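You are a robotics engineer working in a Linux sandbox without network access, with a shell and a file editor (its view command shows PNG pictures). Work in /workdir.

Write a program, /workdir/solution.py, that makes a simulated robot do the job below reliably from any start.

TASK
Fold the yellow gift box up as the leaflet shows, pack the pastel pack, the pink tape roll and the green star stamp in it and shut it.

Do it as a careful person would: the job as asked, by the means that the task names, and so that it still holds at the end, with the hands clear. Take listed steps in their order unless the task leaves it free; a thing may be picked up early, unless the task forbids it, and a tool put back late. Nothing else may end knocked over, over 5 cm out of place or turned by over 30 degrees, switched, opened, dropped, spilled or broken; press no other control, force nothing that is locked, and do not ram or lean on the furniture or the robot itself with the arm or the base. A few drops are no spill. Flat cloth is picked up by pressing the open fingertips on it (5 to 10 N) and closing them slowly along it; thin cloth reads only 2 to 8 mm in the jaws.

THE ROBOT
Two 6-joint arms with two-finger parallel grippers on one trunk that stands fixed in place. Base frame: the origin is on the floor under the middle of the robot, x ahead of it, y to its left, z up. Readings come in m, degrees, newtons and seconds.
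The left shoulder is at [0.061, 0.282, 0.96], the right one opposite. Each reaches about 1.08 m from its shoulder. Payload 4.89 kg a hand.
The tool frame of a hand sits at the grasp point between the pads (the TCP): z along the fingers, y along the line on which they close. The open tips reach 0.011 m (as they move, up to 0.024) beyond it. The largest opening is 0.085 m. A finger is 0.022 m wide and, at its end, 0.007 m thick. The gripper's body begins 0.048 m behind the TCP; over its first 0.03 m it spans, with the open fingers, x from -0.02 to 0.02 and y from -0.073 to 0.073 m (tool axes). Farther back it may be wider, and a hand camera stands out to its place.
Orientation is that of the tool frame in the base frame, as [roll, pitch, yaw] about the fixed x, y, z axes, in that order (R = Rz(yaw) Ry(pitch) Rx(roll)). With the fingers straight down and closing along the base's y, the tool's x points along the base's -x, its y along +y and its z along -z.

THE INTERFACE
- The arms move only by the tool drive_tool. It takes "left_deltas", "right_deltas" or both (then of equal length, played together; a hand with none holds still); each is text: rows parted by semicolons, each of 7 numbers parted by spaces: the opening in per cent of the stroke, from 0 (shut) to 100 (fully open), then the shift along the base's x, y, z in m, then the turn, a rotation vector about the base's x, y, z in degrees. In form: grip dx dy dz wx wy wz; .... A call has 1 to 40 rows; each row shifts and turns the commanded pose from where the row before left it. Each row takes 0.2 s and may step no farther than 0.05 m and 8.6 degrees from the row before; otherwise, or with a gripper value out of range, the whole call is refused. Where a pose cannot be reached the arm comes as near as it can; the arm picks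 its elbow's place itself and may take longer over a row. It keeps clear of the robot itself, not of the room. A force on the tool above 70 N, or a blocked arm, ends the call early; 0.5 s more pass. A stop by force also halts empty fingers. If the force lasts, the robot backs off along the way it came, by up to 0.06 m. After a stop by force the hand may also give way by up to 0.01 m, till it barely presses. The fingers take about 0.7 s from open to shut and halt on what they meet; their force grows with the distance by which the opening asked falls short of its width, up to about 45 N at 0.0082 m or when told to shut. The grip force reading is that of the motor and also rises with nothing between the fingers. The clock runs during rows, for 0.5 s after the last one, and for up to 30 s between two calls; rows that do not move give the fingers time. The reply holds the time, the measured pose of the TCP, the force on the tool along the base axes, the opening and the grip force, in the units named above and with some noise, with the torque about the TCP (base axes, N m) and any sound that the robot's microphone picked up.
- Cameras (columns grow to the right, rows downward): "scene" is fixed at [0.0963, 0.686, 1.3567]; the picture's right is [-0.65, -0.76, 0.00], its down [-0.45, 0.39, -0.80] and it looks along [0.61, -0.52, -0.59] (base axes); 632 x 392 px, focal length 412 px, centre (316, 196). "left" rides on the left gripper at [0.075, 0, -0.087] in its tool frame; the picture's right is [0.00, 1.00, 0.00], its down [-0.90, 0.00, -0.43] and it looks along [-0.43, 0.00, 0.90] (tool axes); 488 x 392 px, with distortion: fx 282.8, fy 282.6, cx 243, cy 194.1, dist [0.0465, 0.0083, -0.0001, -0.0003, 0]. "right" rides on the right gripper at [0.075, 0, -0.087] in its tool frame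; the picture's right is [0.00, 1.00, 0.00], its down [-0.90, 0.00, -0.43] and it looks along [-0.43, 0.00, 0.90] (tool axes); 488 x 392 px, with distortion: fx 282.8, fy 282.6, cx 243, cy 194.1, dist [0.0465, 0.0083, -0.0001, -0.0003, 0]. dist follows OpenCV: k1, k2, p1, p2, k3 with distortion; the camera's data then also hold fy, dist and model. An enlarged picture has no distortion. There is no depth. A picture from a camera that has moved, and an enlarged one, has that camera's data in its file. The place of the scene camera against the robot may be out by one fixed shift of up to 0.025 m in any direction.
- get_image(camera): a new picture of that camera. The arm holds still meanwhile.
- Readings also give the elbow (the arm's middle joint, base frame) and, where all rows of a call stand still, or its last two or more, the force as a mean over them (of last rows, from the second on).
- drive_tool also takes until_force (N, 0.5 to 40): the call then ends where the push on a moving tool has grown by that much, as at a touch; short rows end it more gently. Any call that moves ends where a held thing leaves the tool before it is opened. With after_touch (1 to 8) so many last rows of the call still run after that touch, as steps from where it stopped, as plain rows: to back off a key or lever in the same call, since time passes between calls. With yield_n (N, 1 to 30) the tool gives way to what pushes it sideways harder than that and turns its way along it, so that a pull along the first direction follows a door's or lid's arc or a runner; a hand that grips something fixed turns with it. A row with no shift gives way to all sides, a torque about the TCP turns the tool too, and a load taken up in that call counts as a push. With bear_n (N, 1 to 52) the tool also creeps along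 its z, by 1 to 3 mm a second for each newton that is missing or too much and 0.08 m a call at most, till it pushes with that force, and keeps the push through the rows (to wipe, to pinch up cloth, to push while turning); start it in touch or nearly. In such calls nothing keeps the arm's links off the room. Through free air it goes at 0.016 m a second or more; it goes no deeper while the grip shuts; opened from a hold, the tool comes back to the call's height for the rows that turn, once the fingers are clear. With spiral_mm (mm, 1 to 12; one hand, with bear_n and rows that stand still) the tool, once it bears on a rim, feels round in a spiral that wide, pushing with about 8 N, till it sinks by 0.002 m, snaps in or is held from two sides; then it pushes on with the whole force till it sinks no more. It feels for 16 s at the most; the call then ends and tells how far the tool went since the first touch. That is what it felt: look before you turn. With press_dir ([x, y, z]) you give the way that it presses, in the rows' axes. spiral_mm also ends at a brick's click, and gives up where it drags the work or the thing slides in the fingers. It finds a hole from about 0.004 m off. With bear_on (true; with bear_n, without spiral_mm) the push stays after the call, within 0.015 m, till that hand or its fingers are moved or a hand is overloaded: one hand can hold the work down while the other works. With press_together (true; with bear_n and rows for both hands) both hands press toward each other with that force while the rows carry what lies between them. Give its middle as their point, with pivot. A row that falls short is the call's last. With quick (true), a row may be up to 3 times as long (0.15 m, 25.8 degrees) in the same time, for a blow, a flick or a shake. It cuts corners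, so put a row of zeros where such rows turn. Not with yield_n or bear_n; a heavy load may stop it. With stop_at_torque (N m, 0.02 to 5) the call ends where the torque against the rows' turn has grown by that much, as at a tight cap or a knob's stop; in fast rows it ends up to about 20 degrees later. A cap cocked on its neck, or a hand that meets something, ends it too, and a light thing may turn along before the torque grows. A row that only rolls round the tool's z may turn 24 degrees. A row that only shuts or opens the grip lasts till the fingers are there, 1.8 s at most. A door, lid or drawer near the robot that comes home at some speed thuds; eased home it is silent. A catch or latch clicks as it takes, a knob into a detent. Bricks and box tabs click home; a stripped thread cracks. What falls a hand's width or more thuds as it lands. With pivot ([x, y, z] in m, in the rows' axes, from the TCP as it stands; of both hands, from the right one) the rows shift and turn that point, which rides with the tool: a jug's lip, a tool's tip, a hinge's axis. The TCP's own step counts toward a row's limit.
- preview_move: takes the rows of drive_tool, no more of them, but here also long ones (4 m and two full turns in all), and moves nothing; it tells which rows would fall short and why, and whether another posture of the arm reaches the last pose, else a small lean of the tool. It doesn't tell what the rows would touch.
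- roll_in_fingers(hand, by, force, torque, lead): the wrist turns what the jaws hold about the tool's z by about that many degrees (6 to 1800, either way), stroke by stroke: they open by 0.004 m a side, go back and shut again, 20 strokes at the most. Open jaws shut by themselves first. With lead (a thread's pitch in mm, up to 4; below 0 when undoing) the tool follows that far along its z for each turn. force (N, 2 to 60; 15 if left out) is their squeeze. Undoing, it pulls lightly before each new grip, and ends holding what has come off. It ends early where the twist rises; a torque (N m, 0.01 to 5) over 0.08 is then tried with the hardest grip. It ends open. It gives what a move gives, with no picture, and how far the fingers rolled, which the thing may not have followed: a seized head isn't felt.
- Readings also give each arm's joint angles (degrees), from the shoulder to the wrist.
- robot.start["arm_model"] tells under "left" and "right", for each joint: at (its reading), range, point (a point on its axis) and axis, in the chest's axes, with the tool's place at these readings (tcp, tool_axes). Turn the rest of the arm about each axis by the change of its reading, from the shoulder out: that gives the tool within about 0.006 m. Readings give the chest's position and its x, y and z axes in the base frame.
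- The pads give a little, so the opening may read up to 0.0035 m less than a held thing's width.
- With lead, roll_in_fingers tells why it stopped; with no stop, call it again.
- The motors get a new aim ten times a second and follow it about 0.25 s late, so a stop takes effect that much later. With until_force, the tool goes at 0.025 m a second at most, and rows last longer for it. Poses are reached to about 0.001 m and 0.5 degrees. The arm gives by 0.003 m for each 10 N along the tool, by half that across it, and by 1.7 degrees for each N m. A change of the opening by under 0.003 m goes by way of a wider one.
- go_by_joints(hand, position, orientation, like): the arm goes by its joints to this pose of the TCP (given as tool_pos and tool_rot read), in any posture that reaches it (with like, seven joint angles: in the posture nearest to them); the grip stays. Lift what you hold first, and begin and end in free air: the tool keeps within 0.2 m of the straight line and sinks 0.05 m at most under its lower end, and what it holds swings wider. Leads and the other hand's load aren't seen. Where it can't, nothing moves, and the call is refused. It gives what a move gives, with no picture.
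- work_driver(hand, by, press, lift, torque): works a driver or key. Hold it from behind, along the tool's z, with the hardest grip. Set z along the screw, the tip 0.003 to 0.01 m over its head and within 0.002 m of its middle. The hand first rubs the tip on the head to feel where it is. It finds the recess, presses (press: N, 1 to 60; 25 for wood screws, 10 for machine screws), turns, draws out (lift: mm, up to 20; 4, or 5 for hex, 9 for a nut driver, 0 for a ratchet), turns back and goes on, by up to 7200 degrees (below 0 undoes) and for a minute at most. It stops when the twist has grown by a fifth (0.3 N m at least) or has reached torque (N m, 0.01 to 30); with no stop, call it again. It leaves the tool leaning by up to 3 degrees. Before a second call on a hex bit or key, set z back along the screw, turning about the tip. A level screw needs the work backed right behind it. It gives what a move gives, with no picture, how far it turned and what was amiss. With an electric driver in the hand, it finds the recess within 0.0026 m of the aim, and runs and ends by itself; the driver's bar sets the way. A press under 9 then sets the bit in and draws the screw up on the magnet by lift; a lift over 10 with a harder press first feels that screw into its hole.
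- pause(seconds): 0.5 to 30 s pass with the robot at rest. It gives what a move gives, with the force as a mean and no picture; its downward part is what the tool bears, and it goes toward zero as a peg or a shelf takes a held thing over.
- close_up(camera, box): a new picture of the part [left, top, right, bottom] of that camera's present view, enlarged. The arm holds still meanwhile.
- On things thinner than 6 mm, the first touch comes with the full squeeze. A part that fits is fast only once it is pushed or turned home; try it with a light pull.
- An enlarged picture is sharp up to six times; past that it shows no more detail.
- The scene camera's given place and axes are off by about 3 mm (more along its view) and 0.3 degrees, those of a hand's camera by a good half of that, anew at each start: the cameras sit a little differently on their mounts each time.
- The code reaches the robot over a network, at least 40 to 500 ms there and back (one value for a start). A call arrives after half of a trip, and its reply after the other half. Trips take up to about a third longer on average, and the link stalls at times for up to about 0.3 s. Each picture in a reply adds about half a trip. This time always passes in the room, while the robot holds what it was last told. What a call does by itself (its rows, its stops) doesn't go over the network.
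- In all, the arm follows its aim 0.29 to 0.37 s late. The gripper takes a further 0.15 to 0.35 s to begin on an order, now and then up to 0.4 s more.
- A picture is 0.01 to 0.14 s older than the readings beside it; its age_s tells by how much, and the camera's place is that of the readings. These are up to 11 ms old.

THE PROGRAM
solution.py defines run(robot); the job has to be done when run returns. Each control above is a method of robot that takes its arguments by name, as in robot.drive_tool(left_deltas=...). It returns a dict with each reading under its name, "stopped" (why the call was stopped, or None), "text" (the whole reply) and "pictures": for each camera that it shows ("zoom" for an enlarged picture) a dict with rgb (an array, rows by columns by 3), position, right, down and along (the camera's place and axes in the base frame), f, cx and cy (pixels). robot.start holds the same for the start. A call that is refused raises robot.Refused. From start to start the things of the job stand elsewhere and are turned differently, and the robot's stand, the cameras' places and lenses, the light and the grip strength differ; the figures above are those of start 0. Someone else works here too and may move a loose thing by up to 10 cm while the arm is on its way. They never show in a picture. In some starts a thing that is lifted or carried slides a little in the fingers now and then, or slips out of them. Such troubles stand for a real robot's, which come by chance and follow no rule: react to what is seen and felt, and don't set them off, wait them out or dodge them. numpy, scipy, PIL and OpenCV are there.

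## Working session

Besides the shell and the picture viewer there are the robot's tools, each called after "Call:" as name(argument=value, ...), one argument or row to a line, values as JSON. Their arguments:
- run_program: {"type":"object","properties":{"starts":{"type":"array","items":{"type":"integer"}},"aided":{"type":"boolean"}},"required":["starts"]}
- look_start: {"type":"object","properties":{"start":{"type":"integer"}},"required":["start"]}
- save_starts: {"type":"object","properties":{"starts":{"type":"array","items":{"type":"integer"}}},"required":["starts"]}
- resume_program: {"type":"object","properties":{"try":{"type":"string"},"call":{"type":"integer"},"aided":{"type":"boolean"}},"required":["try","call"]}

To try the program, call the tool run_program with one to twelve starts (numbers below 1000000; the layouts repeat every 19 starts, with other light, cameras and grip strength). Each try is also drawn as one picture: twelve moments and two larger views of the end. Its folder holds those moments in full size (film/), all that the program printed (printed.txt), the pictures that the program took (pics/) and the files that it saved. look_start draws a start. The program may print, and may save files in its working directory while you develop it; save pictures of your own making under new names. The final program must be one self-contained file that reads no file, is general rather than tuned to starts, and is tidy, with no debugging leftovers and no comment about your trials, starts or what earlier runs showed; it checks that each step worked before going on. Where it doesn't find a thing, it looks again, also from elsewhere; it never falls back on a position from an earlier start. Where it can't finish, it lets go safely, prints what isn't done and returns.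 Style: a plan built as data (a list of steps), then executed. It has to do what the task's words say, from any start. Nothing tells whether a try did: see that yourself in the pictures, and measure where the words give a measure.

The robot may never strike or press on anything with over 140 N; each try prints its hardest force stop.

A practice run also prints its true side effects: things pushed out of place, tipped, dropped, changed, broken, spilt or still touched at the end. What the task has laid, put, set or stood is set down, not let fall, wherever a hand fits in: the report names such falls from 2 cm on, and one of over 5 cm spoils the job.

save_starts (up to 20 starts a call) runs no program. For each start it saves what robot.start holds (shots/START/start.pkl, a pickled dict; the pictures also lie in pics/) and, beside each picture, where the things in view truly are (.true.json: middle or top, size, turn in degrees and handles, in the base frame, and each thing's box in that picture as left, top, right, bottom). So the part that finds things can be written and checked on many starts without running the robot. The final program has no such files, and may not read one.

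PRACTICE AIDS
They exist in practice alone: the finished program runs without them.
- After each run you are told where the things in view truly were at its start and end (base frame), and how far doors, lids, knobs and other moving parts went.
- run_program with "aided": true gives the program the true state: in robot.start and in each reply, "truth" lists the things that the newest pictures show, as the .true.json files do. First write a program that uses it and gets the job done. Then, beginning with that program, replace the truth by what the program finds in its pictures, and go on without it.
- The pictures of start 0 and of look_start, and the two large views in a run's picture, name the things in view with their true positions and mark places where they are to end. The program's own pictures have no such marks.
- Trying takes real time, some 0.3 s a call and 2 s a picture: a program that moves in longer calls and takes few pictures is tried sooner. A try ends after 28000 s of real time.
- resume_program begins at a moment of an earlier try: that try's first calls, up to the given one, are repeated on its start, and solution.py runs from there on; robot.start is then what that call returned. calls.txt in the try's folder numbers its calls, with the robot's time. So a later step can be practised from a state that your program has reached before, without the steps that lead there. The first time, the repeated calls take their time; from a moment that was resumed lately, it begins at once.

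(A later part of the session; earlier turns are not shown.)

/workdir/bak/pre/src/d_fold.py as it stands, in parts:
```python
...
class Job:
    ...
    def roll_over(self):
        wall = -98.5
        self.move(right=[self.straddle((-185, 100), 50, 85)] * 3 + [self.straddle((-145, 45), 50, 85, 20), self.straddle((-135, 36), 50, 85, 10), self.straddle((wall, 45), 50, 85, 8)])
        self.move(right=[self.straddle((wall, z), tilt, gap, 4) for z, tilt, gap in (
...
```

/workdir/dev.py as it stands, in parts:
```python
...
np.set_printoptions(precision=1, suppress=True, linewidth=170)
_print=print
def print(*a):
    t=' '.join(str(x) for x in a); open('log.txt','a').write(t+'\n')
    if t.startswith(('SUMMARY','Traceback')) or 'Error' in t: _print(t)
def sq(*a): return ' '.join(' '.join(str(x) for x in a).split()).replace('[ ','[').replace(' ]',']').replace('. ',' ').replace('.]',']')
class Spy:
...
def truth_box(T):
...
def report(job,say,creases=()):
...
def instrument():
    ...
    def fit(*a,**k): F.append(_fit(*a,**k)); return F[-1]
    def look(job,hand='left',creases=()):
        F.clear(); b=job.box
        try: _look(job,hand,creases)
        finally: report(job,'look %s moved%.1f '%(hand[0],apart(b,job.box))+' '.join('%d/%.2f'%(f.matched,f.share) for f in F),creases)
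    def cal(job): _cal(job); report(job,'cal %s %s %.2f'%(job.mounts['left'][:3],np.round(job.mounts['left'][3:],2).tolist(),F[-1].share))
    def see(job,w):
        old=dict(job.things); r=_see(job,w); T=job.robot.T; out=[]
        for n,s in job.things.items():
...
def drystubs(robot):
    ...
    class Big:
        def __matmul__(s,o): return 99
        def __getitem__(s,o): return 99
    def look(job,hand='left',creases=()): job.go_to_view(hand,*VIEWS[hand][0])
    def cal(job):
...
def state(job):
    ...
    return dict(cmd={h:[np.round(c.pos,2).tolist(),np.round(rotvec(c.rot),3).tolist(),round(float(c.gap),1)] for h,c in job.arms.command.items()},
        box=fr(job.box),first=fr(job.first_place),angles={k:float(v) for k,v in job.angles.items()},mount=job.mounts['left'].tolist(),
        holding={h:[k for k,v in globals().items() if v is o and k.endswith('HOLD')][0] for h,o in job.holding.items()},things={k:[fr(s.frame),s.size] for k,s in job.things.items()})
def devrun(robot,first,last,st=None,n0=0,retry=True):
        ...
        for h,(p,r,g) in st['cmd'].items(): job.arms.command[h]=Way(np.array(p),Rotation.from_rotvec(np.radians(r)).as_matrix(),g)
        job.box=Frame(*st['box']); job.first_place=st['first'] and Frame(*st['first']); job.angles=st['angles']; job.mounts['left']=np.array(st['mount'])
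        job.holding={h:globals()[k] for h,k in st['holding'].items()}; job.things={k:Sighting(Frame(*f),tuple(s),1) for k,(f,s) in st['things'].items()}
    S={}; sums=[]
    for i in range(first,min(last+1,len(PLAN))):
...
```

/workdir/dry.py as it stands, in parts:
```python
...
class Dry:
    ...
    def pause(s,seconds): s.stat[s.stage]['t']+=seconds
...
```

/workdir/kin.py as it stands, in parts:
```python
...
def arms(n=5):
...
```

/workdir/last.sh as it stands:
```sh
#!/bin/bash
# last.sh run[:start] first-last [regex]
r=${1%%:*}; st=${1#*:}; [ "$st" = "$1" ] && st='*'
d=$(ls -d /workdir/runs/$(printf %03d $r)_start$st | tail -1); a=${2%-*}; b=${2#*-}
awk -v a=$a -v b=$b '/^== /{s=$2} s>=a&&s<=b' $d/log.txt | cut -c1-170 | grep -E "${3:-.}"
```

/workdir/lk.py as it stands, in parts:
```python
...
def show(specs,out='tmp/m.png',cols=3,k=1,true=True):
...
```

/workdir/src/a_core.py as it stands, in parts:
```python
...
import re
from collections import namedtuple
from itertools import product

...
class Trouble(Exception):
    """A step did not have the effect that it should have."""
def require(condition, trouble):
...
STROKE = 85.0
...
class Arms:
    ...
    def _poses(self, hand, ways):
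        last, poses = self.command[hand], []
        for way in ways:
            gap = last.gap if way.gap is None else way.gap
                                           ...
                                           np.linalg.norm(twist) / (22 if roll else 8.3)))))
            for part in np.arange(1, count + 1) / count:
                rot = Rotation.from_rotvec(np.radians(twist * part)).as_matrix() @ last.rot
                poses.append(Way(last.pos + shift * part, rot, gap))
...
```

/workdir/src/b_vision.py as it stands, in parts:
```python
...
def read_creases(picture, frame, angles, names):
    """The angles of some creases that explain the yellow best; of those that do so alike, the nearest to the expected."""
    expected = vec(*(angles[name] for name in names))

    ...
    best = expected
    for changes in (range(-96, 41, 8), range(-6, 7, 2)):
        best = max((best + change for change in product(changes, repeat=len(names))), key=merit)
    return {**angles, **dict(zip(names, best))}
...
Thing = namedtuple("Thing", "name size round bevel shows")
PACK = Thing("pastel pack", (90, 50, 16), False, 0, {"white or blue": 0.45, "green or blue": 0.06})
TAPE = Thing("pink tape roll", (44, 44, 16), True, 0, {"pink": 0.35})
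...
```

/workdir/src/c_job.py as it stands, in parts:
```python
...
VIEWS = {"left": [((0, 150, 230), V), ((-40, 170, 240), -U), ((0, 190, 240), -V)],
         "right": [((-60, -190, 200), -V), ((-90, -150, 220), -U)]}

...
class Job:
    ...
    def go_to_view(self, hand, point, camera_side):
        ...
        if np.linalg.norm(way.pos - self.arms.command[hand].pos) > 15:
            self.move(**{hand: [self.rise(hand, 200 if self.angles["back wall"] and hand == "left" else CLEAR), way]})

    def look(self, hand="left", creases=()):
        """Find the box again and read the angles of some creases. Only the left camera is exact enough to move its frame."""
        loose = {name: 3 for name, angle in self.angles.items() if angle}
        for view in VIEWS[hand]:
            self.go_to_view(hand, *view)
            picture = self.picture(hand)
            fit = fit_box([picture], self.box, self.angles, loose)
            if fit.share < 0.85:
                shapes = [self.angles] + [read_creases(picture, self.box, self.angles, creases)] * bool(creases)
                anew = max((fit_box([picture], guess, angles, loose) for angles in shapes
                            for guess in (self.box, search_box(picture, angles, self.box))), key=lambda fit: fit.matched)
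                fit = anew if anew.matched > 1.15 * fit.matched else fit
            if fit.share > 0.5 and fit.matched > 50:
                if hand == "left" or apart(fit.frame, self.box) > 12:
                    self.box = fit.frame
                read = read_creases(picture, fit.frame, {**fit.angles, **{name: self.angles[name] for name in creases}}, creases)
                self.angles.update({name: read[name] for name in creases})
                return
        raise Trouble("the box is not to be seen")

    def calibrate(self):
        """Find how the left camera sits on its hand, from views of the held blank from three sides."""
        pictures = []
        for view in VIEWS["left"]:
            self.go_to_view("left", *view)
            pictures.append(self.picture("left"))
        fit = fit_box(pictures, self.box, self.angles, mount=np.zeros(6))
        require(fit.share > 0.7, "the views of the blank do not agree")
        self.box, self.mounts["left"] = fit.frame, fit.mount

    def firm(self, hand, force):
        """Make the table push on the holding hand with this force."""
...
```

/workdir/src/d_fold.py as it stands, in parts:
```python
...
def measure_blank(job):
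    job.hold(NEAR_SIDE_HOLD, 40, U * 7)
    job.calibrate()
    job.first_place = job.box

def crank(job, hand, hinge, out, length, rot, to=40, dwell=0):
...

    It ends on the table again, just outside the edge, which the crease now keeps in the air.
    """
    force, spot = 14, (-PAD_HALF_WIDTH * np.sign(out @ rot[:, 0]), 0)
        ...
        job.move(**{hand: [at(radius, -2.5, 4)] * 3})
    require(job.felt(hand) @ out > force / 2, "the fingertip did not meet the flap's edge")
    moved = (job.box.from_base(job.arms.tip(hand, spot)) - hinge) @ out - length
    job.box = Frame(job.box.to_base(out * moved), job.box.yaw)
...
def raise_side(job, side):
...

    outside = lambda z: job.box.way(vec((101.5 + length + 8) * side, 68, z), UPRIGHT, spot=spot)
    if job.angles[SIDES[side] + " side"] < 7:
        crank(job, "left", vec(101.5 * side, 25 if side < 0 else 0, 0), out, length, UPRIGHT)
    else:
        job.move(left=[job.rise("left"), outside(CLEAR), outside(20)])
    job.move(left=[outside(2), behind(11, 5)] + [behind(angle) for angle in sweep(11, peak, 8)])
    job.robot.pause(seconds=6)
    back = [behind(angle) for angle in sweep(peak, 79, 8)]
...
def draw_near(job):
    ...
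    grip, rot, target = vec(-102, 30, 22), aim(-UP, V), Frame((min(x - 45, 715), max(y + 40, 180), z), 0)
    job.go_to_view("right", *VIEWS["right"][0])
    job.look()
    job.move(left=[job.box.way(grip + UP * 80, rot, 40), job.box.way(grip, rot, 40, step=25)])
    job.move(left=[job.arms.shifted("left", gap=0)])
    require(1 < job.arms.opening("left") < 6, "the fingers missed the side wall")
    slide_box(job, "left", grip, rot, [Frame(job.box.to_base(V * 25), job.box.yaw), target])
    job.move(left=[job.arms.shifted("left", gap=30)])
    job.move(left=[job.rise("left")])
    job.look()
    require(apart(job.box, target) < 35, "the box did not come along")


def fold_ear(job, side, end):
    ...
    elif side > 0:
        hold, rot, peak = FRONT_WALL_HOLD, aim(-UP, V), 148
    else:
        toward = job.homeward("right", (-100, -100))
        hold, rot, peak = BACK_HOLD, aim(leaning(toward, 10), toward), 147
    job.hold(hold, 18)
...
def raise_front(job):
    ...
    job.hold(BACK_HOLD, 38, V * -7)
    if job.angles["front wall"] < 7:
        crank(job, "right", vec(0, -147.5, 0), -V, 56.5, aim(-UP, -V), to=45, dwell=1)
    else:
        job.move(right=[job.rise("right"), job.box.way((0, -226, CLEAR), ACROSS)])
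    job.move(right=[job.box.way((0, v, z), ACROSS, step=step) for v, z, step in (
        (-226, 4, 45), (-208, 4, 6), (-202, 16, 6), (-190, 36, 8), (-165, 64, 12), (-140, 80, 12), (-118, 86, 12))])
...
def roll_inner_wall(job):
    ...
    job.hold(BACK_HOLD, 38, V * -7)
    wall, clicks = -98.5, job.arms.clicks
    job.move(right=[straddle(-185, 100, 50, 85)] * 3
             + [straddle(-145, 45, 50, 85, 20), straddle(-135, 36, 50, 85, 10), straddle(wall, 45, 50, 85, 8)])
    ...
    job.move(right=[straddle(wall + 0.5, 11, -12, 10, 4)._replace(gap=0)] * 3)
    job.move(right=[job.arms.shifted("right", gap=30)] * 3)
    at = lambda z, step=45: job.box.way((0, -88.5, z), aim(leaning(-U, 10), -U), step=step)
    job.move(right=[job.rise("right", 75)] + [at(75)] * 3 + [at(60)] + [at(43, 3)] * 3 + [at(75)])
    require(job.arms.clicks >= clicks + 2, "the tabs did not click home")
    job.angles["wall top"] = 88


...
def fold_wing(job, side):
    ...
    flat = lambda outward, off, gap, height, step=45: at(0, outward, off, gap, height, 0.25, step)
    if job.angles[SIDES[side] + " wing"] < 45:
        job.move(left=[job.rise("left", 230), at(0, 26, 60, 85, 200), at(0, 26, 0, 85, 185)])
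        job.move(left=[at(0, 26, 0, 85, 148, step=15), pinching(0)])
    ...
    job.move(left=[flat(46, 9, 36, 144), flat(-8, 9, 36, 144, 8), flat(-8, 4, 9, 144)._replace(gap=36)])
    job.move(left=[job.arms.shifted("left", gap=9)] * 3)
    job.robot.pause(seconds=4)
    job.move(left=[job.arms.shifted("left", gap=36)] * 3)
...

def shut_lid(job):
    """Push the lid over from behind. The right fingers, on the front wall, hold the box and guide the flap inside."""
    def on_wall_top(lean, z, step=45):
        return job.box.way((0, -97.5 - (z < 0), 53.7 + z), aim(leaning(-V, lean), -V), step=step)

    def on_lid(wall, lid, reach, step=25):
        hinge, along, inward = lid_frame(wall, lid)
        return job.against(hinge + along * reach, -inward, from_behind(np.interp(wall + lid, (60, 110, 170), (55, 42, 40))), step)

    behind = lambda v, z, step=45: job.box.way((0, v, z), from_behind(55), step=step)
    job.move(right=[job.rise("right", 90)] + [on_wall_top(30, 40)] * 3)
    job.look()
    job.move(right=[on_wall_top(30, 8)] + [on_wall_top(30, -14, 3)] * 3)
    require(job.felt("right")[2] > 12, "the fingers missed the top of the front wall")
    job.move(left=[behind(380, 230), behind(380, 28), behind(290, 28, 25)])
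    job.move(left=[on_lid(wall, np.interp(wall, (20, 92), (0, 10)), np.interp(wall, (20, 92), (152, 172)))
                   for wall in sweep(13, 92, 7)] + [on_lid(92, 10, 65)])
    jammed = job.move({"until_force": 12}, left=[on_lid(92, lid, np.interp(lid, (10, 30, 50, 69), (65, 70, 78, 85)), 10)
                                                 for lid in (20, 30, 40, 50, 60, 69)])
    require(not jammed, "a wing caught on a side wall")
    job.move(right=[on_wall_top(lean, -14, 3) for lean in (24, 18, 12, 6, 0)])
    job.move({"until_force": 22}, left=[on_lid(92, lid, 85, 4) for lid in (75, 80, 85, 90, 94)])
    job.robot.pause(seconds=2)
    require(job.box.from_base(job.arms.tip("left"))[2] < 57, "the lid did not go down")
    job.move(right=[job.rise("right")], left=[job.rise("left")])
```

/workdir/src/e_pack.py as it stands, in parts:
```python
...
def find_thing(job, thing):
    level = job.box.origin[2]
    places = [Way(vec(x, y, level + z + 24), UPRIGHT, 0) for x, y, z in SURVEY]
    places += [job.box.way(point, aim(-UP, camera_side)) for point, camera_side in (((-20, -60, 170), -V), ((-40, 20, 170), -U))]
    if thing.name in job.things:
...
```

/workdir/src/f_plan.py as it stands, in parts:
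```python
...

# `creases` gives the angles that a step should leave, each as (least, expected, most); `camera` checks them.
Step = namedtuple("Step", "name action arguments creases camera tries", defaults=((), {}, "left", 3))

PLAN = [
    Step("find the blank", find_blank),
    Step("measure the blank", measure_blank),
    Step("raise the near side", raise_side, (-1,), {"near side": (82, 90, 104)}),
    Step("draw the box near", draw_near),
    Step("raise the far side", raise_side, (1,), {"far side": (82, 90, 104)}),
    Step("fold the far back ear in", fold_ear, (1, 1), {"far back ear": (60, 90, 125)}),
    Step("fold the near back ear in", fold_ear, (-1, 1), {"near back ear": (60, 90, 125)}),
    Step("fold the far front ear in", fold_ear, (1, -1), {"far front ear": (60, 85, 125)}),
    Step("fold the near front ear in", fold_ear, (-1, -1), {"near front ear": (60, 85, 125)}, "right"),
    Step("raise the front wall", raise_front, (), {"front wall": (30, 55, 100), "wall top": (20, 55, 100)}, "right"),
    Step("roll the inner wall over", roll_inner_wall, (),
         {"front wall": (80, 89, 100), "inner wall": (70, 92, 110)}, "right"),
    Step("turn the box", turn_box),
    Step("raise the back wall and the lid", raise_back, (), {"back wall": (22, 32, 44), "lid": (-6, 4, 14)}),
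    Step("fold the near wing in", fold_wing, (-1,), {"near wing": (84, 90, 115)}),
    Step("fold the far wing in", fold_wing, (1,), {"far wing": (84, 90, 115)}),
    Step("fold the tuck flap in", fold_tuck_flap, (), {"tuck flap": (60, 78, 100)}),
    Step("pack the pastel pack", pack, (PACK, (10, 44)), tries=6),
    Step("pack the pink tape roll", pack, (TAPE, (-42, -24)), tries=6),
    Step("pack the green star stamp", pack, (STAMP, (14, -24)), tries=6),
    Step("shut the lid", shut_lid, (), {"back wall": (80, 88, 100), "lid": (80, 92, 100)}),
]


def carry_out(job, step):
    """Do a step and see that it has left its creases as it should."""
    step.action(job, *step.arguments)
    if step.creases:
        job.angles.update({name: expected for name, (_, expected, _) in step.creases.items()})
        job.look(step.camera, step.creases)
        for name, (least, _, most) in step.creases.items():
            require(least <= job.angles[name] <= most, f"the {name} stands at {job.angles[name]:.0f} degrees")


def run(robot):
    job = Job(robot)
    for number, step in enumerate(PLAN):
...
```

```bash
cd /workdir && python3 - <<'EOF'
def sub(p,*pairs):
    s=open(p).read()
    for a,b in zip(pairs[::2],pairs[1::2]):
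        assert s.count(a)==1,(p,a,s.count(a)); s=s.replace(a,b)
    open(p,'w').write(s)
def cut(p,a,b,new):
    s=open(p).read(); i=s.index(a); j=s.index(b,i) if b else len(s); open(p,'w').write(s[:i]+new+s[j:])
sub('src/a_core.py','''        last, poses = self.command[hand], []
''','''        last, poses, pace = self.command[hand], [], 0
''','''            for part in np.arange(1, count + 1) / count:
''','''            if pace > 14 and way.step < 12:  # The arm lags, so it has to catch up before a gentle move.
                poses += [last] * 3
            pace = np.linalg.norm(shift) / count
            for part in np.arange(1, count + 1) / count:
''')
sub('src/b_vision.py','"green or blue": 0.06}','"green or blue": 0.025}',
'''    for changes in (range(-96, 41, 8), range(-6, 7, 2)):
''','''    for changes in (range(-96, 49, 4 * len(names) or 4), (-4, 0, 4), (-4, -2, 0, 2, 4), (-1, 0, 1)):
''','''    """The angles of some creases that explain the yellow best; of those that do so alike, the nearest to the expected."""
''','''    """The angles of some creases that explain the yellow best; of those that do so alike, the nearest to the expected."""
''')
sub('src/c_job.py','''"right": [((-60, -190, 200), -V), ((-90, -150, 220), -U)]}''','''"right": [((-70, -130, 220), -U), ((-60, -190, 200), -V)]}''',
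'''self.rise(hand, 200 if self.angles["back wall"] and hand == "left" else CLEAR), way]''','''self.rise(hand, 200 if self.angles["back wall"] else CLEAR), way]''')
cut('src/c_job.py','    def look(','    def firm(','''    def look(self, hand="left", creases=()):
        """Find the box again, and read the angles of some creases."""
        loose = {name: 3 for name, angle in self.angles.items() if angle}
        for view in VIEWS[hand]:
            self.go_to_view(hand, *view)
            picture = self.picture(hand)
            fit = fit_box([picture], self.box, self.angles, loose)
            if fit.share < 0.85:
                shapes = [self.angles] + [read_creases(picture, self.box, self.angles, creases)] * bool(creases)
                anew = max((fit_box([picture], guess, angles, loose) for angles in shapes
                            for guess in (self.box, search_box(picture, angles, self.box))), key=lambda fit: fit.matched)
                fit = anew if anew.matched > 1.15 * fit.matched else fit
            if fit.share > 0.65 and fit.matched > 70:
                self.box = fit.frame
                read = read_creases(picture, fit.frame, {**fit.angles, **{name: self.angles[name] for name in creases}}, creases)
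                self.angles.update({name: read[name] for name in creases})
                return
        raise Trouble("the box is not to be seen")

    def calibrate(self, hand, views, doubt):
        """Find how a camera sits on its hand, from views of the box at rest. `doubt` is that of the box's place."""
        pictures = []
        for view in views:
            self.go_to_view(hand, *view)
            pictures.append(self.picture(hand))
        fit = fit_box(pictures, self.box, self.angles, mount=np.zeros(6), doubt=(doubt, doubt, 0.01, doubt / 3))
        require(fit.share > 0.7, "the views of the box do not agree")
        self.box, self.mounts[hand] = fit.frame, fit.mount

''')
sub('src/d_fold.py','    job.calibrate()\n','    job.calibrate("left", VIEWS["left"], 100)\n',
'''    slide_box(job, "left", grip, rot, [Frame(job.box.to_base(V * 25), job.box.yaw), target])
    job.move(left=[job.arms.shifted("left", gap=30)])
    job.move(left=[job.rise("left")])
    job.look()
    require(apart(job.box, target) < 35, "the box did not come along")
''','''    slide_box(job, "left", grip, rot, [Frame(job.box.to_base(V * 25), job.box.yaw), target])
    job.move(left=[job.arms.shifted("left", gap=30)])
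    job.move(left=[job.rise("left")])
    job.look()
    require(apart(job.box, target) < 35, "the box did not come along")
    job.calibrate("right", VIEWS["right"], 0.01)
''',
'''    It ends on the table again, just outside the edge, which the crease now keeps in the air.
''','''    It ends on the table just outside the edge, which the crease now keeps in the air, or did so before.
''',
'''    require(job.felt(hand) @ out > force / 2, "the fingertip did not meet the flap's edge")
''','''    if job.felt(hand) @ out < force / 2:
        job.move(**{hand: [at(length + 8, 2, 8)]})
        return
''',
'''    outside = lambda z: job.box.way(vec((101.5 + length + 8) * side, 68, z), UPRIGHT, spot=spot)
    if job.angles[SIDES[side] + " side"] < 7:
        crank(job, "left", vec(101.5 * side, 25 if side < 0 else 0, 0), out, length, UPRIGHT)
    else:
        job.move(left=[job.rise("left"), outside(CLEAR), outside(20)])
    job.move(left=[outside(2), behind(11, 5)] + [behind(angle) for angle in sweep(11, peak, 8)])
''','''    crank(job, "left", vec(101.5 * side, 25 if side < 0 else 0, 0), out, length, UPRIGHT)
    job.move(left=[job.box.way((160.5 * side, 68, 2), UPRIGHT, spot=spot), behind(11, 5)]
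             + [behind(angle) for angle in sweep(11, peak, 8)])
''',
'aim(-UP, V), 148','aim(-UP, V), 158','toward), 147','toward), 160',
'''    if job.angles["front wall"] < 7:
        crank(job, "right", vec(0, -147.5, 0), -V, 56.5, aim(-UP, -V), to=45, dwell=1)
    else:
        job.move(right=[job.rise("right"), job.box.way((0, -226, CLEAR), ACROSS)])
''','''    crank(job, "right", vec(0, -147.5, 0), -V, 56.5, aim(-UP, -V), to=45, dwell=1)
''',
'''    wall, clicks = -98.5, job.arms.clicks
''','''    wall = -98.5
''',
'''    job.move(right=[job.arms.shifted("right", gap=30)] * 3)
    at = lambda z, step=45: job.box.way((0, -88.5, z)''','''    job.box = Frame(job.box.to_base(V * (job.box.from_base(job.arms.tip("right"))[1] + 93)), job.box.yaw)
    job.move(right=[job.arms.shifted("right", gap=30)] * 3)
    at = lambda z, step=45: job.box.way((0, -88.5, z)''',
'job.arms.clicks >= clicks + 2','job.arms.clicks >= 2',
'''    job.move(left=[job.arms.shifted("left", gap=9)] * 3)
''','''    for gap in (9, 6, 3, 0):
        job.move(left=[job.arms.shifted("left", gap=gap)] * 3)
        if job.arms.opening("left") < (8.5 if again else 10.5):
            break
''','''    if job.angles[SIDES[side] + " wing"] < 45:
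''','''    again = job.angles[SIDES[side] + " wing"] > 45
    if not again:
''')
cut('src/d_fold.py','def shut_lid',None,'''def shut_lid(job):
    """Push the lid over from behind. The right fingers, on the front wall, hold the box and guide the flap inside."""
    def on_wall_top(lean, z, step=45, v=0):
        """The fingers' end across the top of the front wall, jutting 4 mm over its inner edge."""
        return job.box.way((0, v - 97.8, 53.7 + z), aim(leaning(-V, lean), -V), spot=(2.7, 0), step=step)

    def on_lid(wall, lid, reach, step=25):
        hinge, along, inward = lid_frame(wall, lid)
        return job.against(hinge + along * reach, -inward, from_behind(np.interp(wall + lid, (60, 110, 170), (55, 42, 40))), step)

    def push(force, *lids):
        return job.move({"until_force": force}, left=[on_lid(92, lid, np.interp(lid, (10, 30, 50, 69), (65, 70, 78, 85)), 10)
                                                      for lid in lids])

    behind = lambda v, z, step=45: job.box.way((0, v, z), from_behind(55), step=step)
    job.move(left=[job.rise("left", 260), behind(380, 260)])
    job.look("right")
    job.move(right=[on_wall_top(30, 40), on_wall_top(30, 8)] + [on_wall_top(30, -12, 3, 2)] * 3)
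    require(job.felt("right")[2] > 10, "the fingers missed the top of the front wall")
    job.move(left=[behind(380, 28), behind(290, 28, 25)])
    job.move(left=[on_lid(wall, np.interp(wall, (20, 92), (0, 10)), np.interp(wall, (20, 92), (152, 172)))
                   for wall in sweep(13, 92, 7)] + [on_lid(92, 10, 65)])
    require(not push(12, 20, 30, 40, 50, 60, 69), "a wing caught on a side wall")
    job.move(right=[on_wall_top(lean, -12, 3) for lean in (24, 18, 12, 6, 0)])
    require(not push(20, 73, 77, 80, 83), "the tuck flap caught on the front wall")
    job.move(right=[on_wall_top(0, 3, 4), on_wall_top(15, 3, 4, -14)])
    push(25, 86, 89, 92, 95)
    job.robot.pause(seconds=5)
    require(job.box.from_base(job.arms.tip("left"))[2] < 57, "the lid did not go down")
    job.move(right=[job.rise("right")], left=[job.rise("left")])
''')
sub('src/e_pack.py','UPRIGHT, 0) for x, y, z in SURVEY','UPRIGHT, STROKE) for x, y, z in SURVEY',
'aim(-UP, camera_side)) for point','aim(-UP, camera_side), STROKE) for point')
cut('src/f_plan.py','# `creases` gives',None,'''# `creases` gives the angles that a step should leave, each as (least, expected, most); `camera` checks them.
# After a trouble the work is taken up again `back` steps earlier.
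Step = namedtuple("Step", "name action arguments creases camera back", defaults=((), {}, "left", 0))
UP_STRAIGHT, TURNED_IN = (80, 89, 104), (60, 90, 125)
TRIES = 5

PLAN = [
    Step("find the blank", find_blank),
    Step("measure the blank", measure_blank),
    Step("raise the near side", raise_side, (-1,), {"near side": UP_STRAIGHT}),
    Step("draw the box near", draw_near),
    Step("raise the far side", raise_side, (1,), {"far side": UP_STRAIGHT}),
    Step("fold the far back ear in", fold_ear, (1, 1), {"far back ear": TURNED_IN}),
    Step("fold the near back ear in", fold_ear, (-1, 1), {"near back ear": TURNED_IN}),
    Step("fold the far front ear in", fold_ear, (1, -1), {"far front ear": TURNED_IN}),
    Step("fold the near front ear in", fold_ear, (-1, -1), {"near front ear": TURNED_IN}, "right"),
    Step("raise the front wall", raise_front, (), {"front wall": (35, 50, 100), "wall top": (30, 54, 100)}, "right"),
    Step("roll the inner wall over", roll_inner_wall, (),
         {"front wall": UP_STRAIGHT, "wall top": TURNED_IN, "inner wall": TURNED_IN}, "right", back=1),
    Step("turn the box", turn_box),
    Step("raise the back wall and the lid", raise_back, (), {"back wall": (22, 32, 44), "lid": (-6, 4, 14)}),
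    Step("fold the near wing in", fold_wing, (-1,), {"near wing": (88, 94, 115)}),
    Step("fold the far wing in", fold_wing, (1,), {"far wing": (88, 94, 115)}),
    Step("fold the tuck flap in", fold_tuck_flap, (), {"tuck flap": (60, 78, 100)}),
    Step("pack the pastel pack", pack, (PACK, (10, 44))),
    Step("pack the pink tape roll", pack, (TAPE, (-42, -24))),
    Step("pack the green star stamp", pack, (STAMP, (14, -24))),
    Step("shut the lid", shut_lid, (), {"back wall": (80, 88, 100), "lid": (82, 92, 100)}, "right"),
]


def read_outcome(job, step):
    if step.creases:
        job.angles.update({name: expected for name, (_, expected, _) in step.creases.items()})
        job.look(step.camera, step.creases)


def carry_out(job, step):
    """Do a step and see that it has left its creases as it should; tells whether it has."""
    try:
        step.action(job, *step.arguments)
        read_outcome(job, step)
        for name, (least, _, most) in step.creases.items():
            require(least <= job.angles[name] <= most, f"the {name} stands at {job.angles[name]:.0f} degrees")
        return True
    except (Trouble, job.robot.Refused) as trouble:
        print(f"Trouble in '{step.name}': {trouble}")
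    job.let_go()
    with suppress(Trouble, job.robot.Refused):
        read_outcome(job, step)
    return False


def run(robot):
    job, number, troubles = Job(robot), 0, Counter()
    while number < len(PLAN):
        if carry_out(job, PLAN[number]):
            number += 1
            continue
        troubles[number] += 1
        if troubles[number] == TRIES:
            print("Not done:", "; ".join(step.name for step in PLAN[number:]))
            return
        number -= PLAN[number].back
    print("The box is folded, packed and shut.")
''')
sub('src/a_core.py','from collections import namedtuple\n','from collections import Counter, namedtuple\nfrom contextlib import suppress\n')
sub('src/d_fold.py','''    job.angles["wall top"] = 88\n''','')
# dev
cut('dev.py','    S={}; sums=[]',None,'''    S={}; i=first; tr=Counter()
    while i<min(last+1,len(PLAN)):
        step=PLAN[i]; spy.step=i; S.setdefault(i,dict(n=spy.n,**state(job)))
        if dry: robot.stage='%d %s'%(i,step.name.replace('the ','')[:16])
        else: print('== %d %s #%d t%.0f'%(i,step.name,spy.n,spy.t)); json.dump(S,open('states.json','w'))
        if not retry: job.let_go=lambda:None
        try: ok=carry_out(job,step)
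        except Exception:
            import traceback; print(traceback.format_exc()[-700:]); break
        if ok: i+=1; continue
        tr[i]+=1
        if not retry or tr[i]==min(TRIES,3+(15<i<19)*2): SUMS.append('GAVE UP'); break
        i-=step.back
    else: S[i]=dict(n=spy.n,**state(job))
    if not dry:
        json.dump(S,open('states.json','w'))
        if i==len(PLAN): spy.pause(seconds=20); spy.get_image(camera='scene'); report(job,'end',('lid','back wall'))
        print('SUMMARY t%.0f rt%.0f'%(spy.t,time.time()-spy.t0),SUMS)
''')
sub('dev.py',"    if t.startswith(('SUMMARY'","    if t.startswith('Trouble'): SUMS.append(t[11:95].replace('the ',''))\n    if t.startswith(('SUMMARY'","_print=print\n","_print=print; SUMS=[]\n",
"""    def cal(job): _cal(job); report(job,'cal %s %s %.2f'%(job.mounts['left'][:3],np.round(job.mounts['left'][3:],2).tolist(),F[-1].share))""","""    def cal(job,h,*a): _cal(job,h,*a); report(job,'cal %s %s %.2f'%(job.mounts[h][:3],np.round(job.mounts[h][3:],2).tolist(),F[-1].share))""",
"""    def cal(job):
        for v in VIEWS['left']: job.go_to_view('left',*v)
        job.box=truth_box(T)""","""    def cal(job,h,views,d):
        for v in views: job.go_to_view(h,*v)
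        if h=='left': job.box=truth_box(T)""",
"mount=job.mounts['left'].tolist(),","mount=job.mounts['left'].tolist(),mountr=job.mounts['right'].tolist(),clicks=job.arms.clicks,",
"job.mounts['left']=np.array(st['mount'])","job.mounts={'left':np.array(st['mount']),'right':np.array(st.get('mountr',[0.]*6))}; job.arms.clicks=st.get('clicks',0)",
"' '.join('%d/%.2f'%(f.matched,f.share) for f in F)","' '.join(dict.fromkeys('%d/%.2f'%(f.matched,f.share) for f in F))",
"def __matmul__(s,o): return 99\n","def __matmul__(s,o): return 99\n        def __lt__(s,o): return False\n")
EOF
python3 b.py 0-99 && python3 dry.py; rm -f log.txt; python3 it.py | grep -E "MISS|BAD|SIDE" | head
```

```text
                    0        1        5        7        8        9        12       16       x        x        x       
0 find blank        355/88   264/97   335/85   349/88   408/92   330/96   327/98   467/85   264/97   408/92   408/92   (8, 8) w2 80 t 1
1 measure blank     158/25   159/39   159/79   159/29   158/48   158/47   159/58   158/42   158/22   158/48   159/82   (7, 8) w2 61 t 22
2 raise near side    60/80    61/60    61/88    60/73    61/46    60/99    61/90    60/60    61/42    59/60    59/93   (8, 4) w2 80 t 31
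3 draw box near      48/2  !  57/20    54/69    52/12    56/56    51/38    55/47    52/32    75/2  !  49/42    49/76   (7, 8) w2 61 t 24 ('right', [29.0, 72.0, 2.0, 70.0, 90.0, 10.0])
4 raise far side     73/51    73/50    73/68    73/48    73/41    73/65    73/63    73/42    73/47    73/41    73/65   (8, 8) w2 79 t 38
5 fold far back ea   70/65    71/65    71/82    71/64    71/62    71/81    71/81    71/62    71/65    71/61    71/80   (8, 8) w2 80 t 18
6 fold near back e   37/85    37/85    37/99    35/85    30/84    41/97    42/97    31/84    38/85    30/84    35/98   (8, 7) w2 80 t 18
7 fold far front e   46/57    47/56    47/70    47/52    47/42    47/71    47/69    47/44    47/55    47/42    47/65   (8, 8) w2 66 t 27
8 fold near front    92/40    92/41    92/72    92/51    93/66    91/54    91/51    92/64    92/33    93/66    92/79   (8, 7) w2 60 t 34
9 raise front wall   67/38    67/39    67/71    67/50    67/65    67/53    67/50    67/63    67/30    67/65    67/78   (8, 8) w2 67 t 33
10 roll inner wall   47/29    48/30    48/68    47/45    48/63    47/45    48/42    48/61    48/15    48/62    48/76   (8, 8) w2 51 t 26
11 turn box          68/38    68/39    68/71    68/50    68/64    68/52    68/50    68/63    68/30    68/64    69/78   (8, 11) w2 60 t 14
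12 raise back wall  104/70   105/70   104/86   104/73   104/73   104/81   104/79   104/73   104/66   104/73   104/86   (10, 5) w2 43 t 33
13 fold near wing i 116/63   116/64   118/80   115/66   115/67   118/75   119/73   115/66   117/59   115/67   118/80   (7, 5) w2 37 t 44
14 fold far wing in 152/58   153/58   155/77   152/59   152/60   155/73   156/72   152/59   153/54   152/59   155/77   (7, 4) w2 44 t 35
15 fold tuck flap i  40/89    41/89    42/102   40/89    40/89    42/99    42/98    40/89    41/87    40/89    42/102  (5, 5) w2 17 t 25
16 pack pastel pack 153/30   153/31   155/55   152/36   152/36   155/47   156/44   152/36   153/19   152/36   155/55   (7, 4) w2 68 t 34
17 pack pink tape r 194/30   194/31   194/55   194/36   194/36   193/47   194/44   193/36   194/19   193/36   194/55   (8, 11) w2 70 t 30
18 pack green star  246/27   246/41   245/63   245/45   245/45   245/49   245/49   245/45   246/34   245/45   245/63   (8, 4) w2 68 t 32
19 shut lid          47/37    47/38    47/60    47/42    46/42    46/54    47/51    46/42    47/29    46/42    47/61   (8, 7) w2 39 t 46
0 010 | -MISS | [1 0]+0 s0.94 | [3 0]+0 s0.90
14 | -MISS | [2 1]+0 s0.89 | [2 0]-2 s0.85
16 | -MISS | [-2 0]+0 s0.83 | [-2 -2]+0 s0.85
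18 | -MISS | [1 2]+0 s0.88 | [0 2]-1 s0.85
27 | -MISS | [2 3]+0 s0.86 | [0 2]+0 s0.86
37 | -MISS | [-2 4]+0 s0.90 | [-2 3]-1 s0.89
```

```bash
cd /workdir && python3 - <<'EOF'
p='src/d_fold.py'; s=open(p).read()
s=s.replace('''    job.go_to_view("right", *VIEWS["right"][0])
    job.look()
    job.move(left=[job.box.way(grip + UP''','''    job.go_to_view("right", *VIEWS["right"][1])
    job.look()
    job.move(left=[job.box.way(grip + UP''')
open(p,'w').write(s)
EOF
python3 b.py 0-99 && python3 dry.py 0 7 1| grep -E "^3|!"; rm -f log.txt
```

```text
3 draw box near     117/19   116/23   121/39   (4, 7) w2 65 t 24
```

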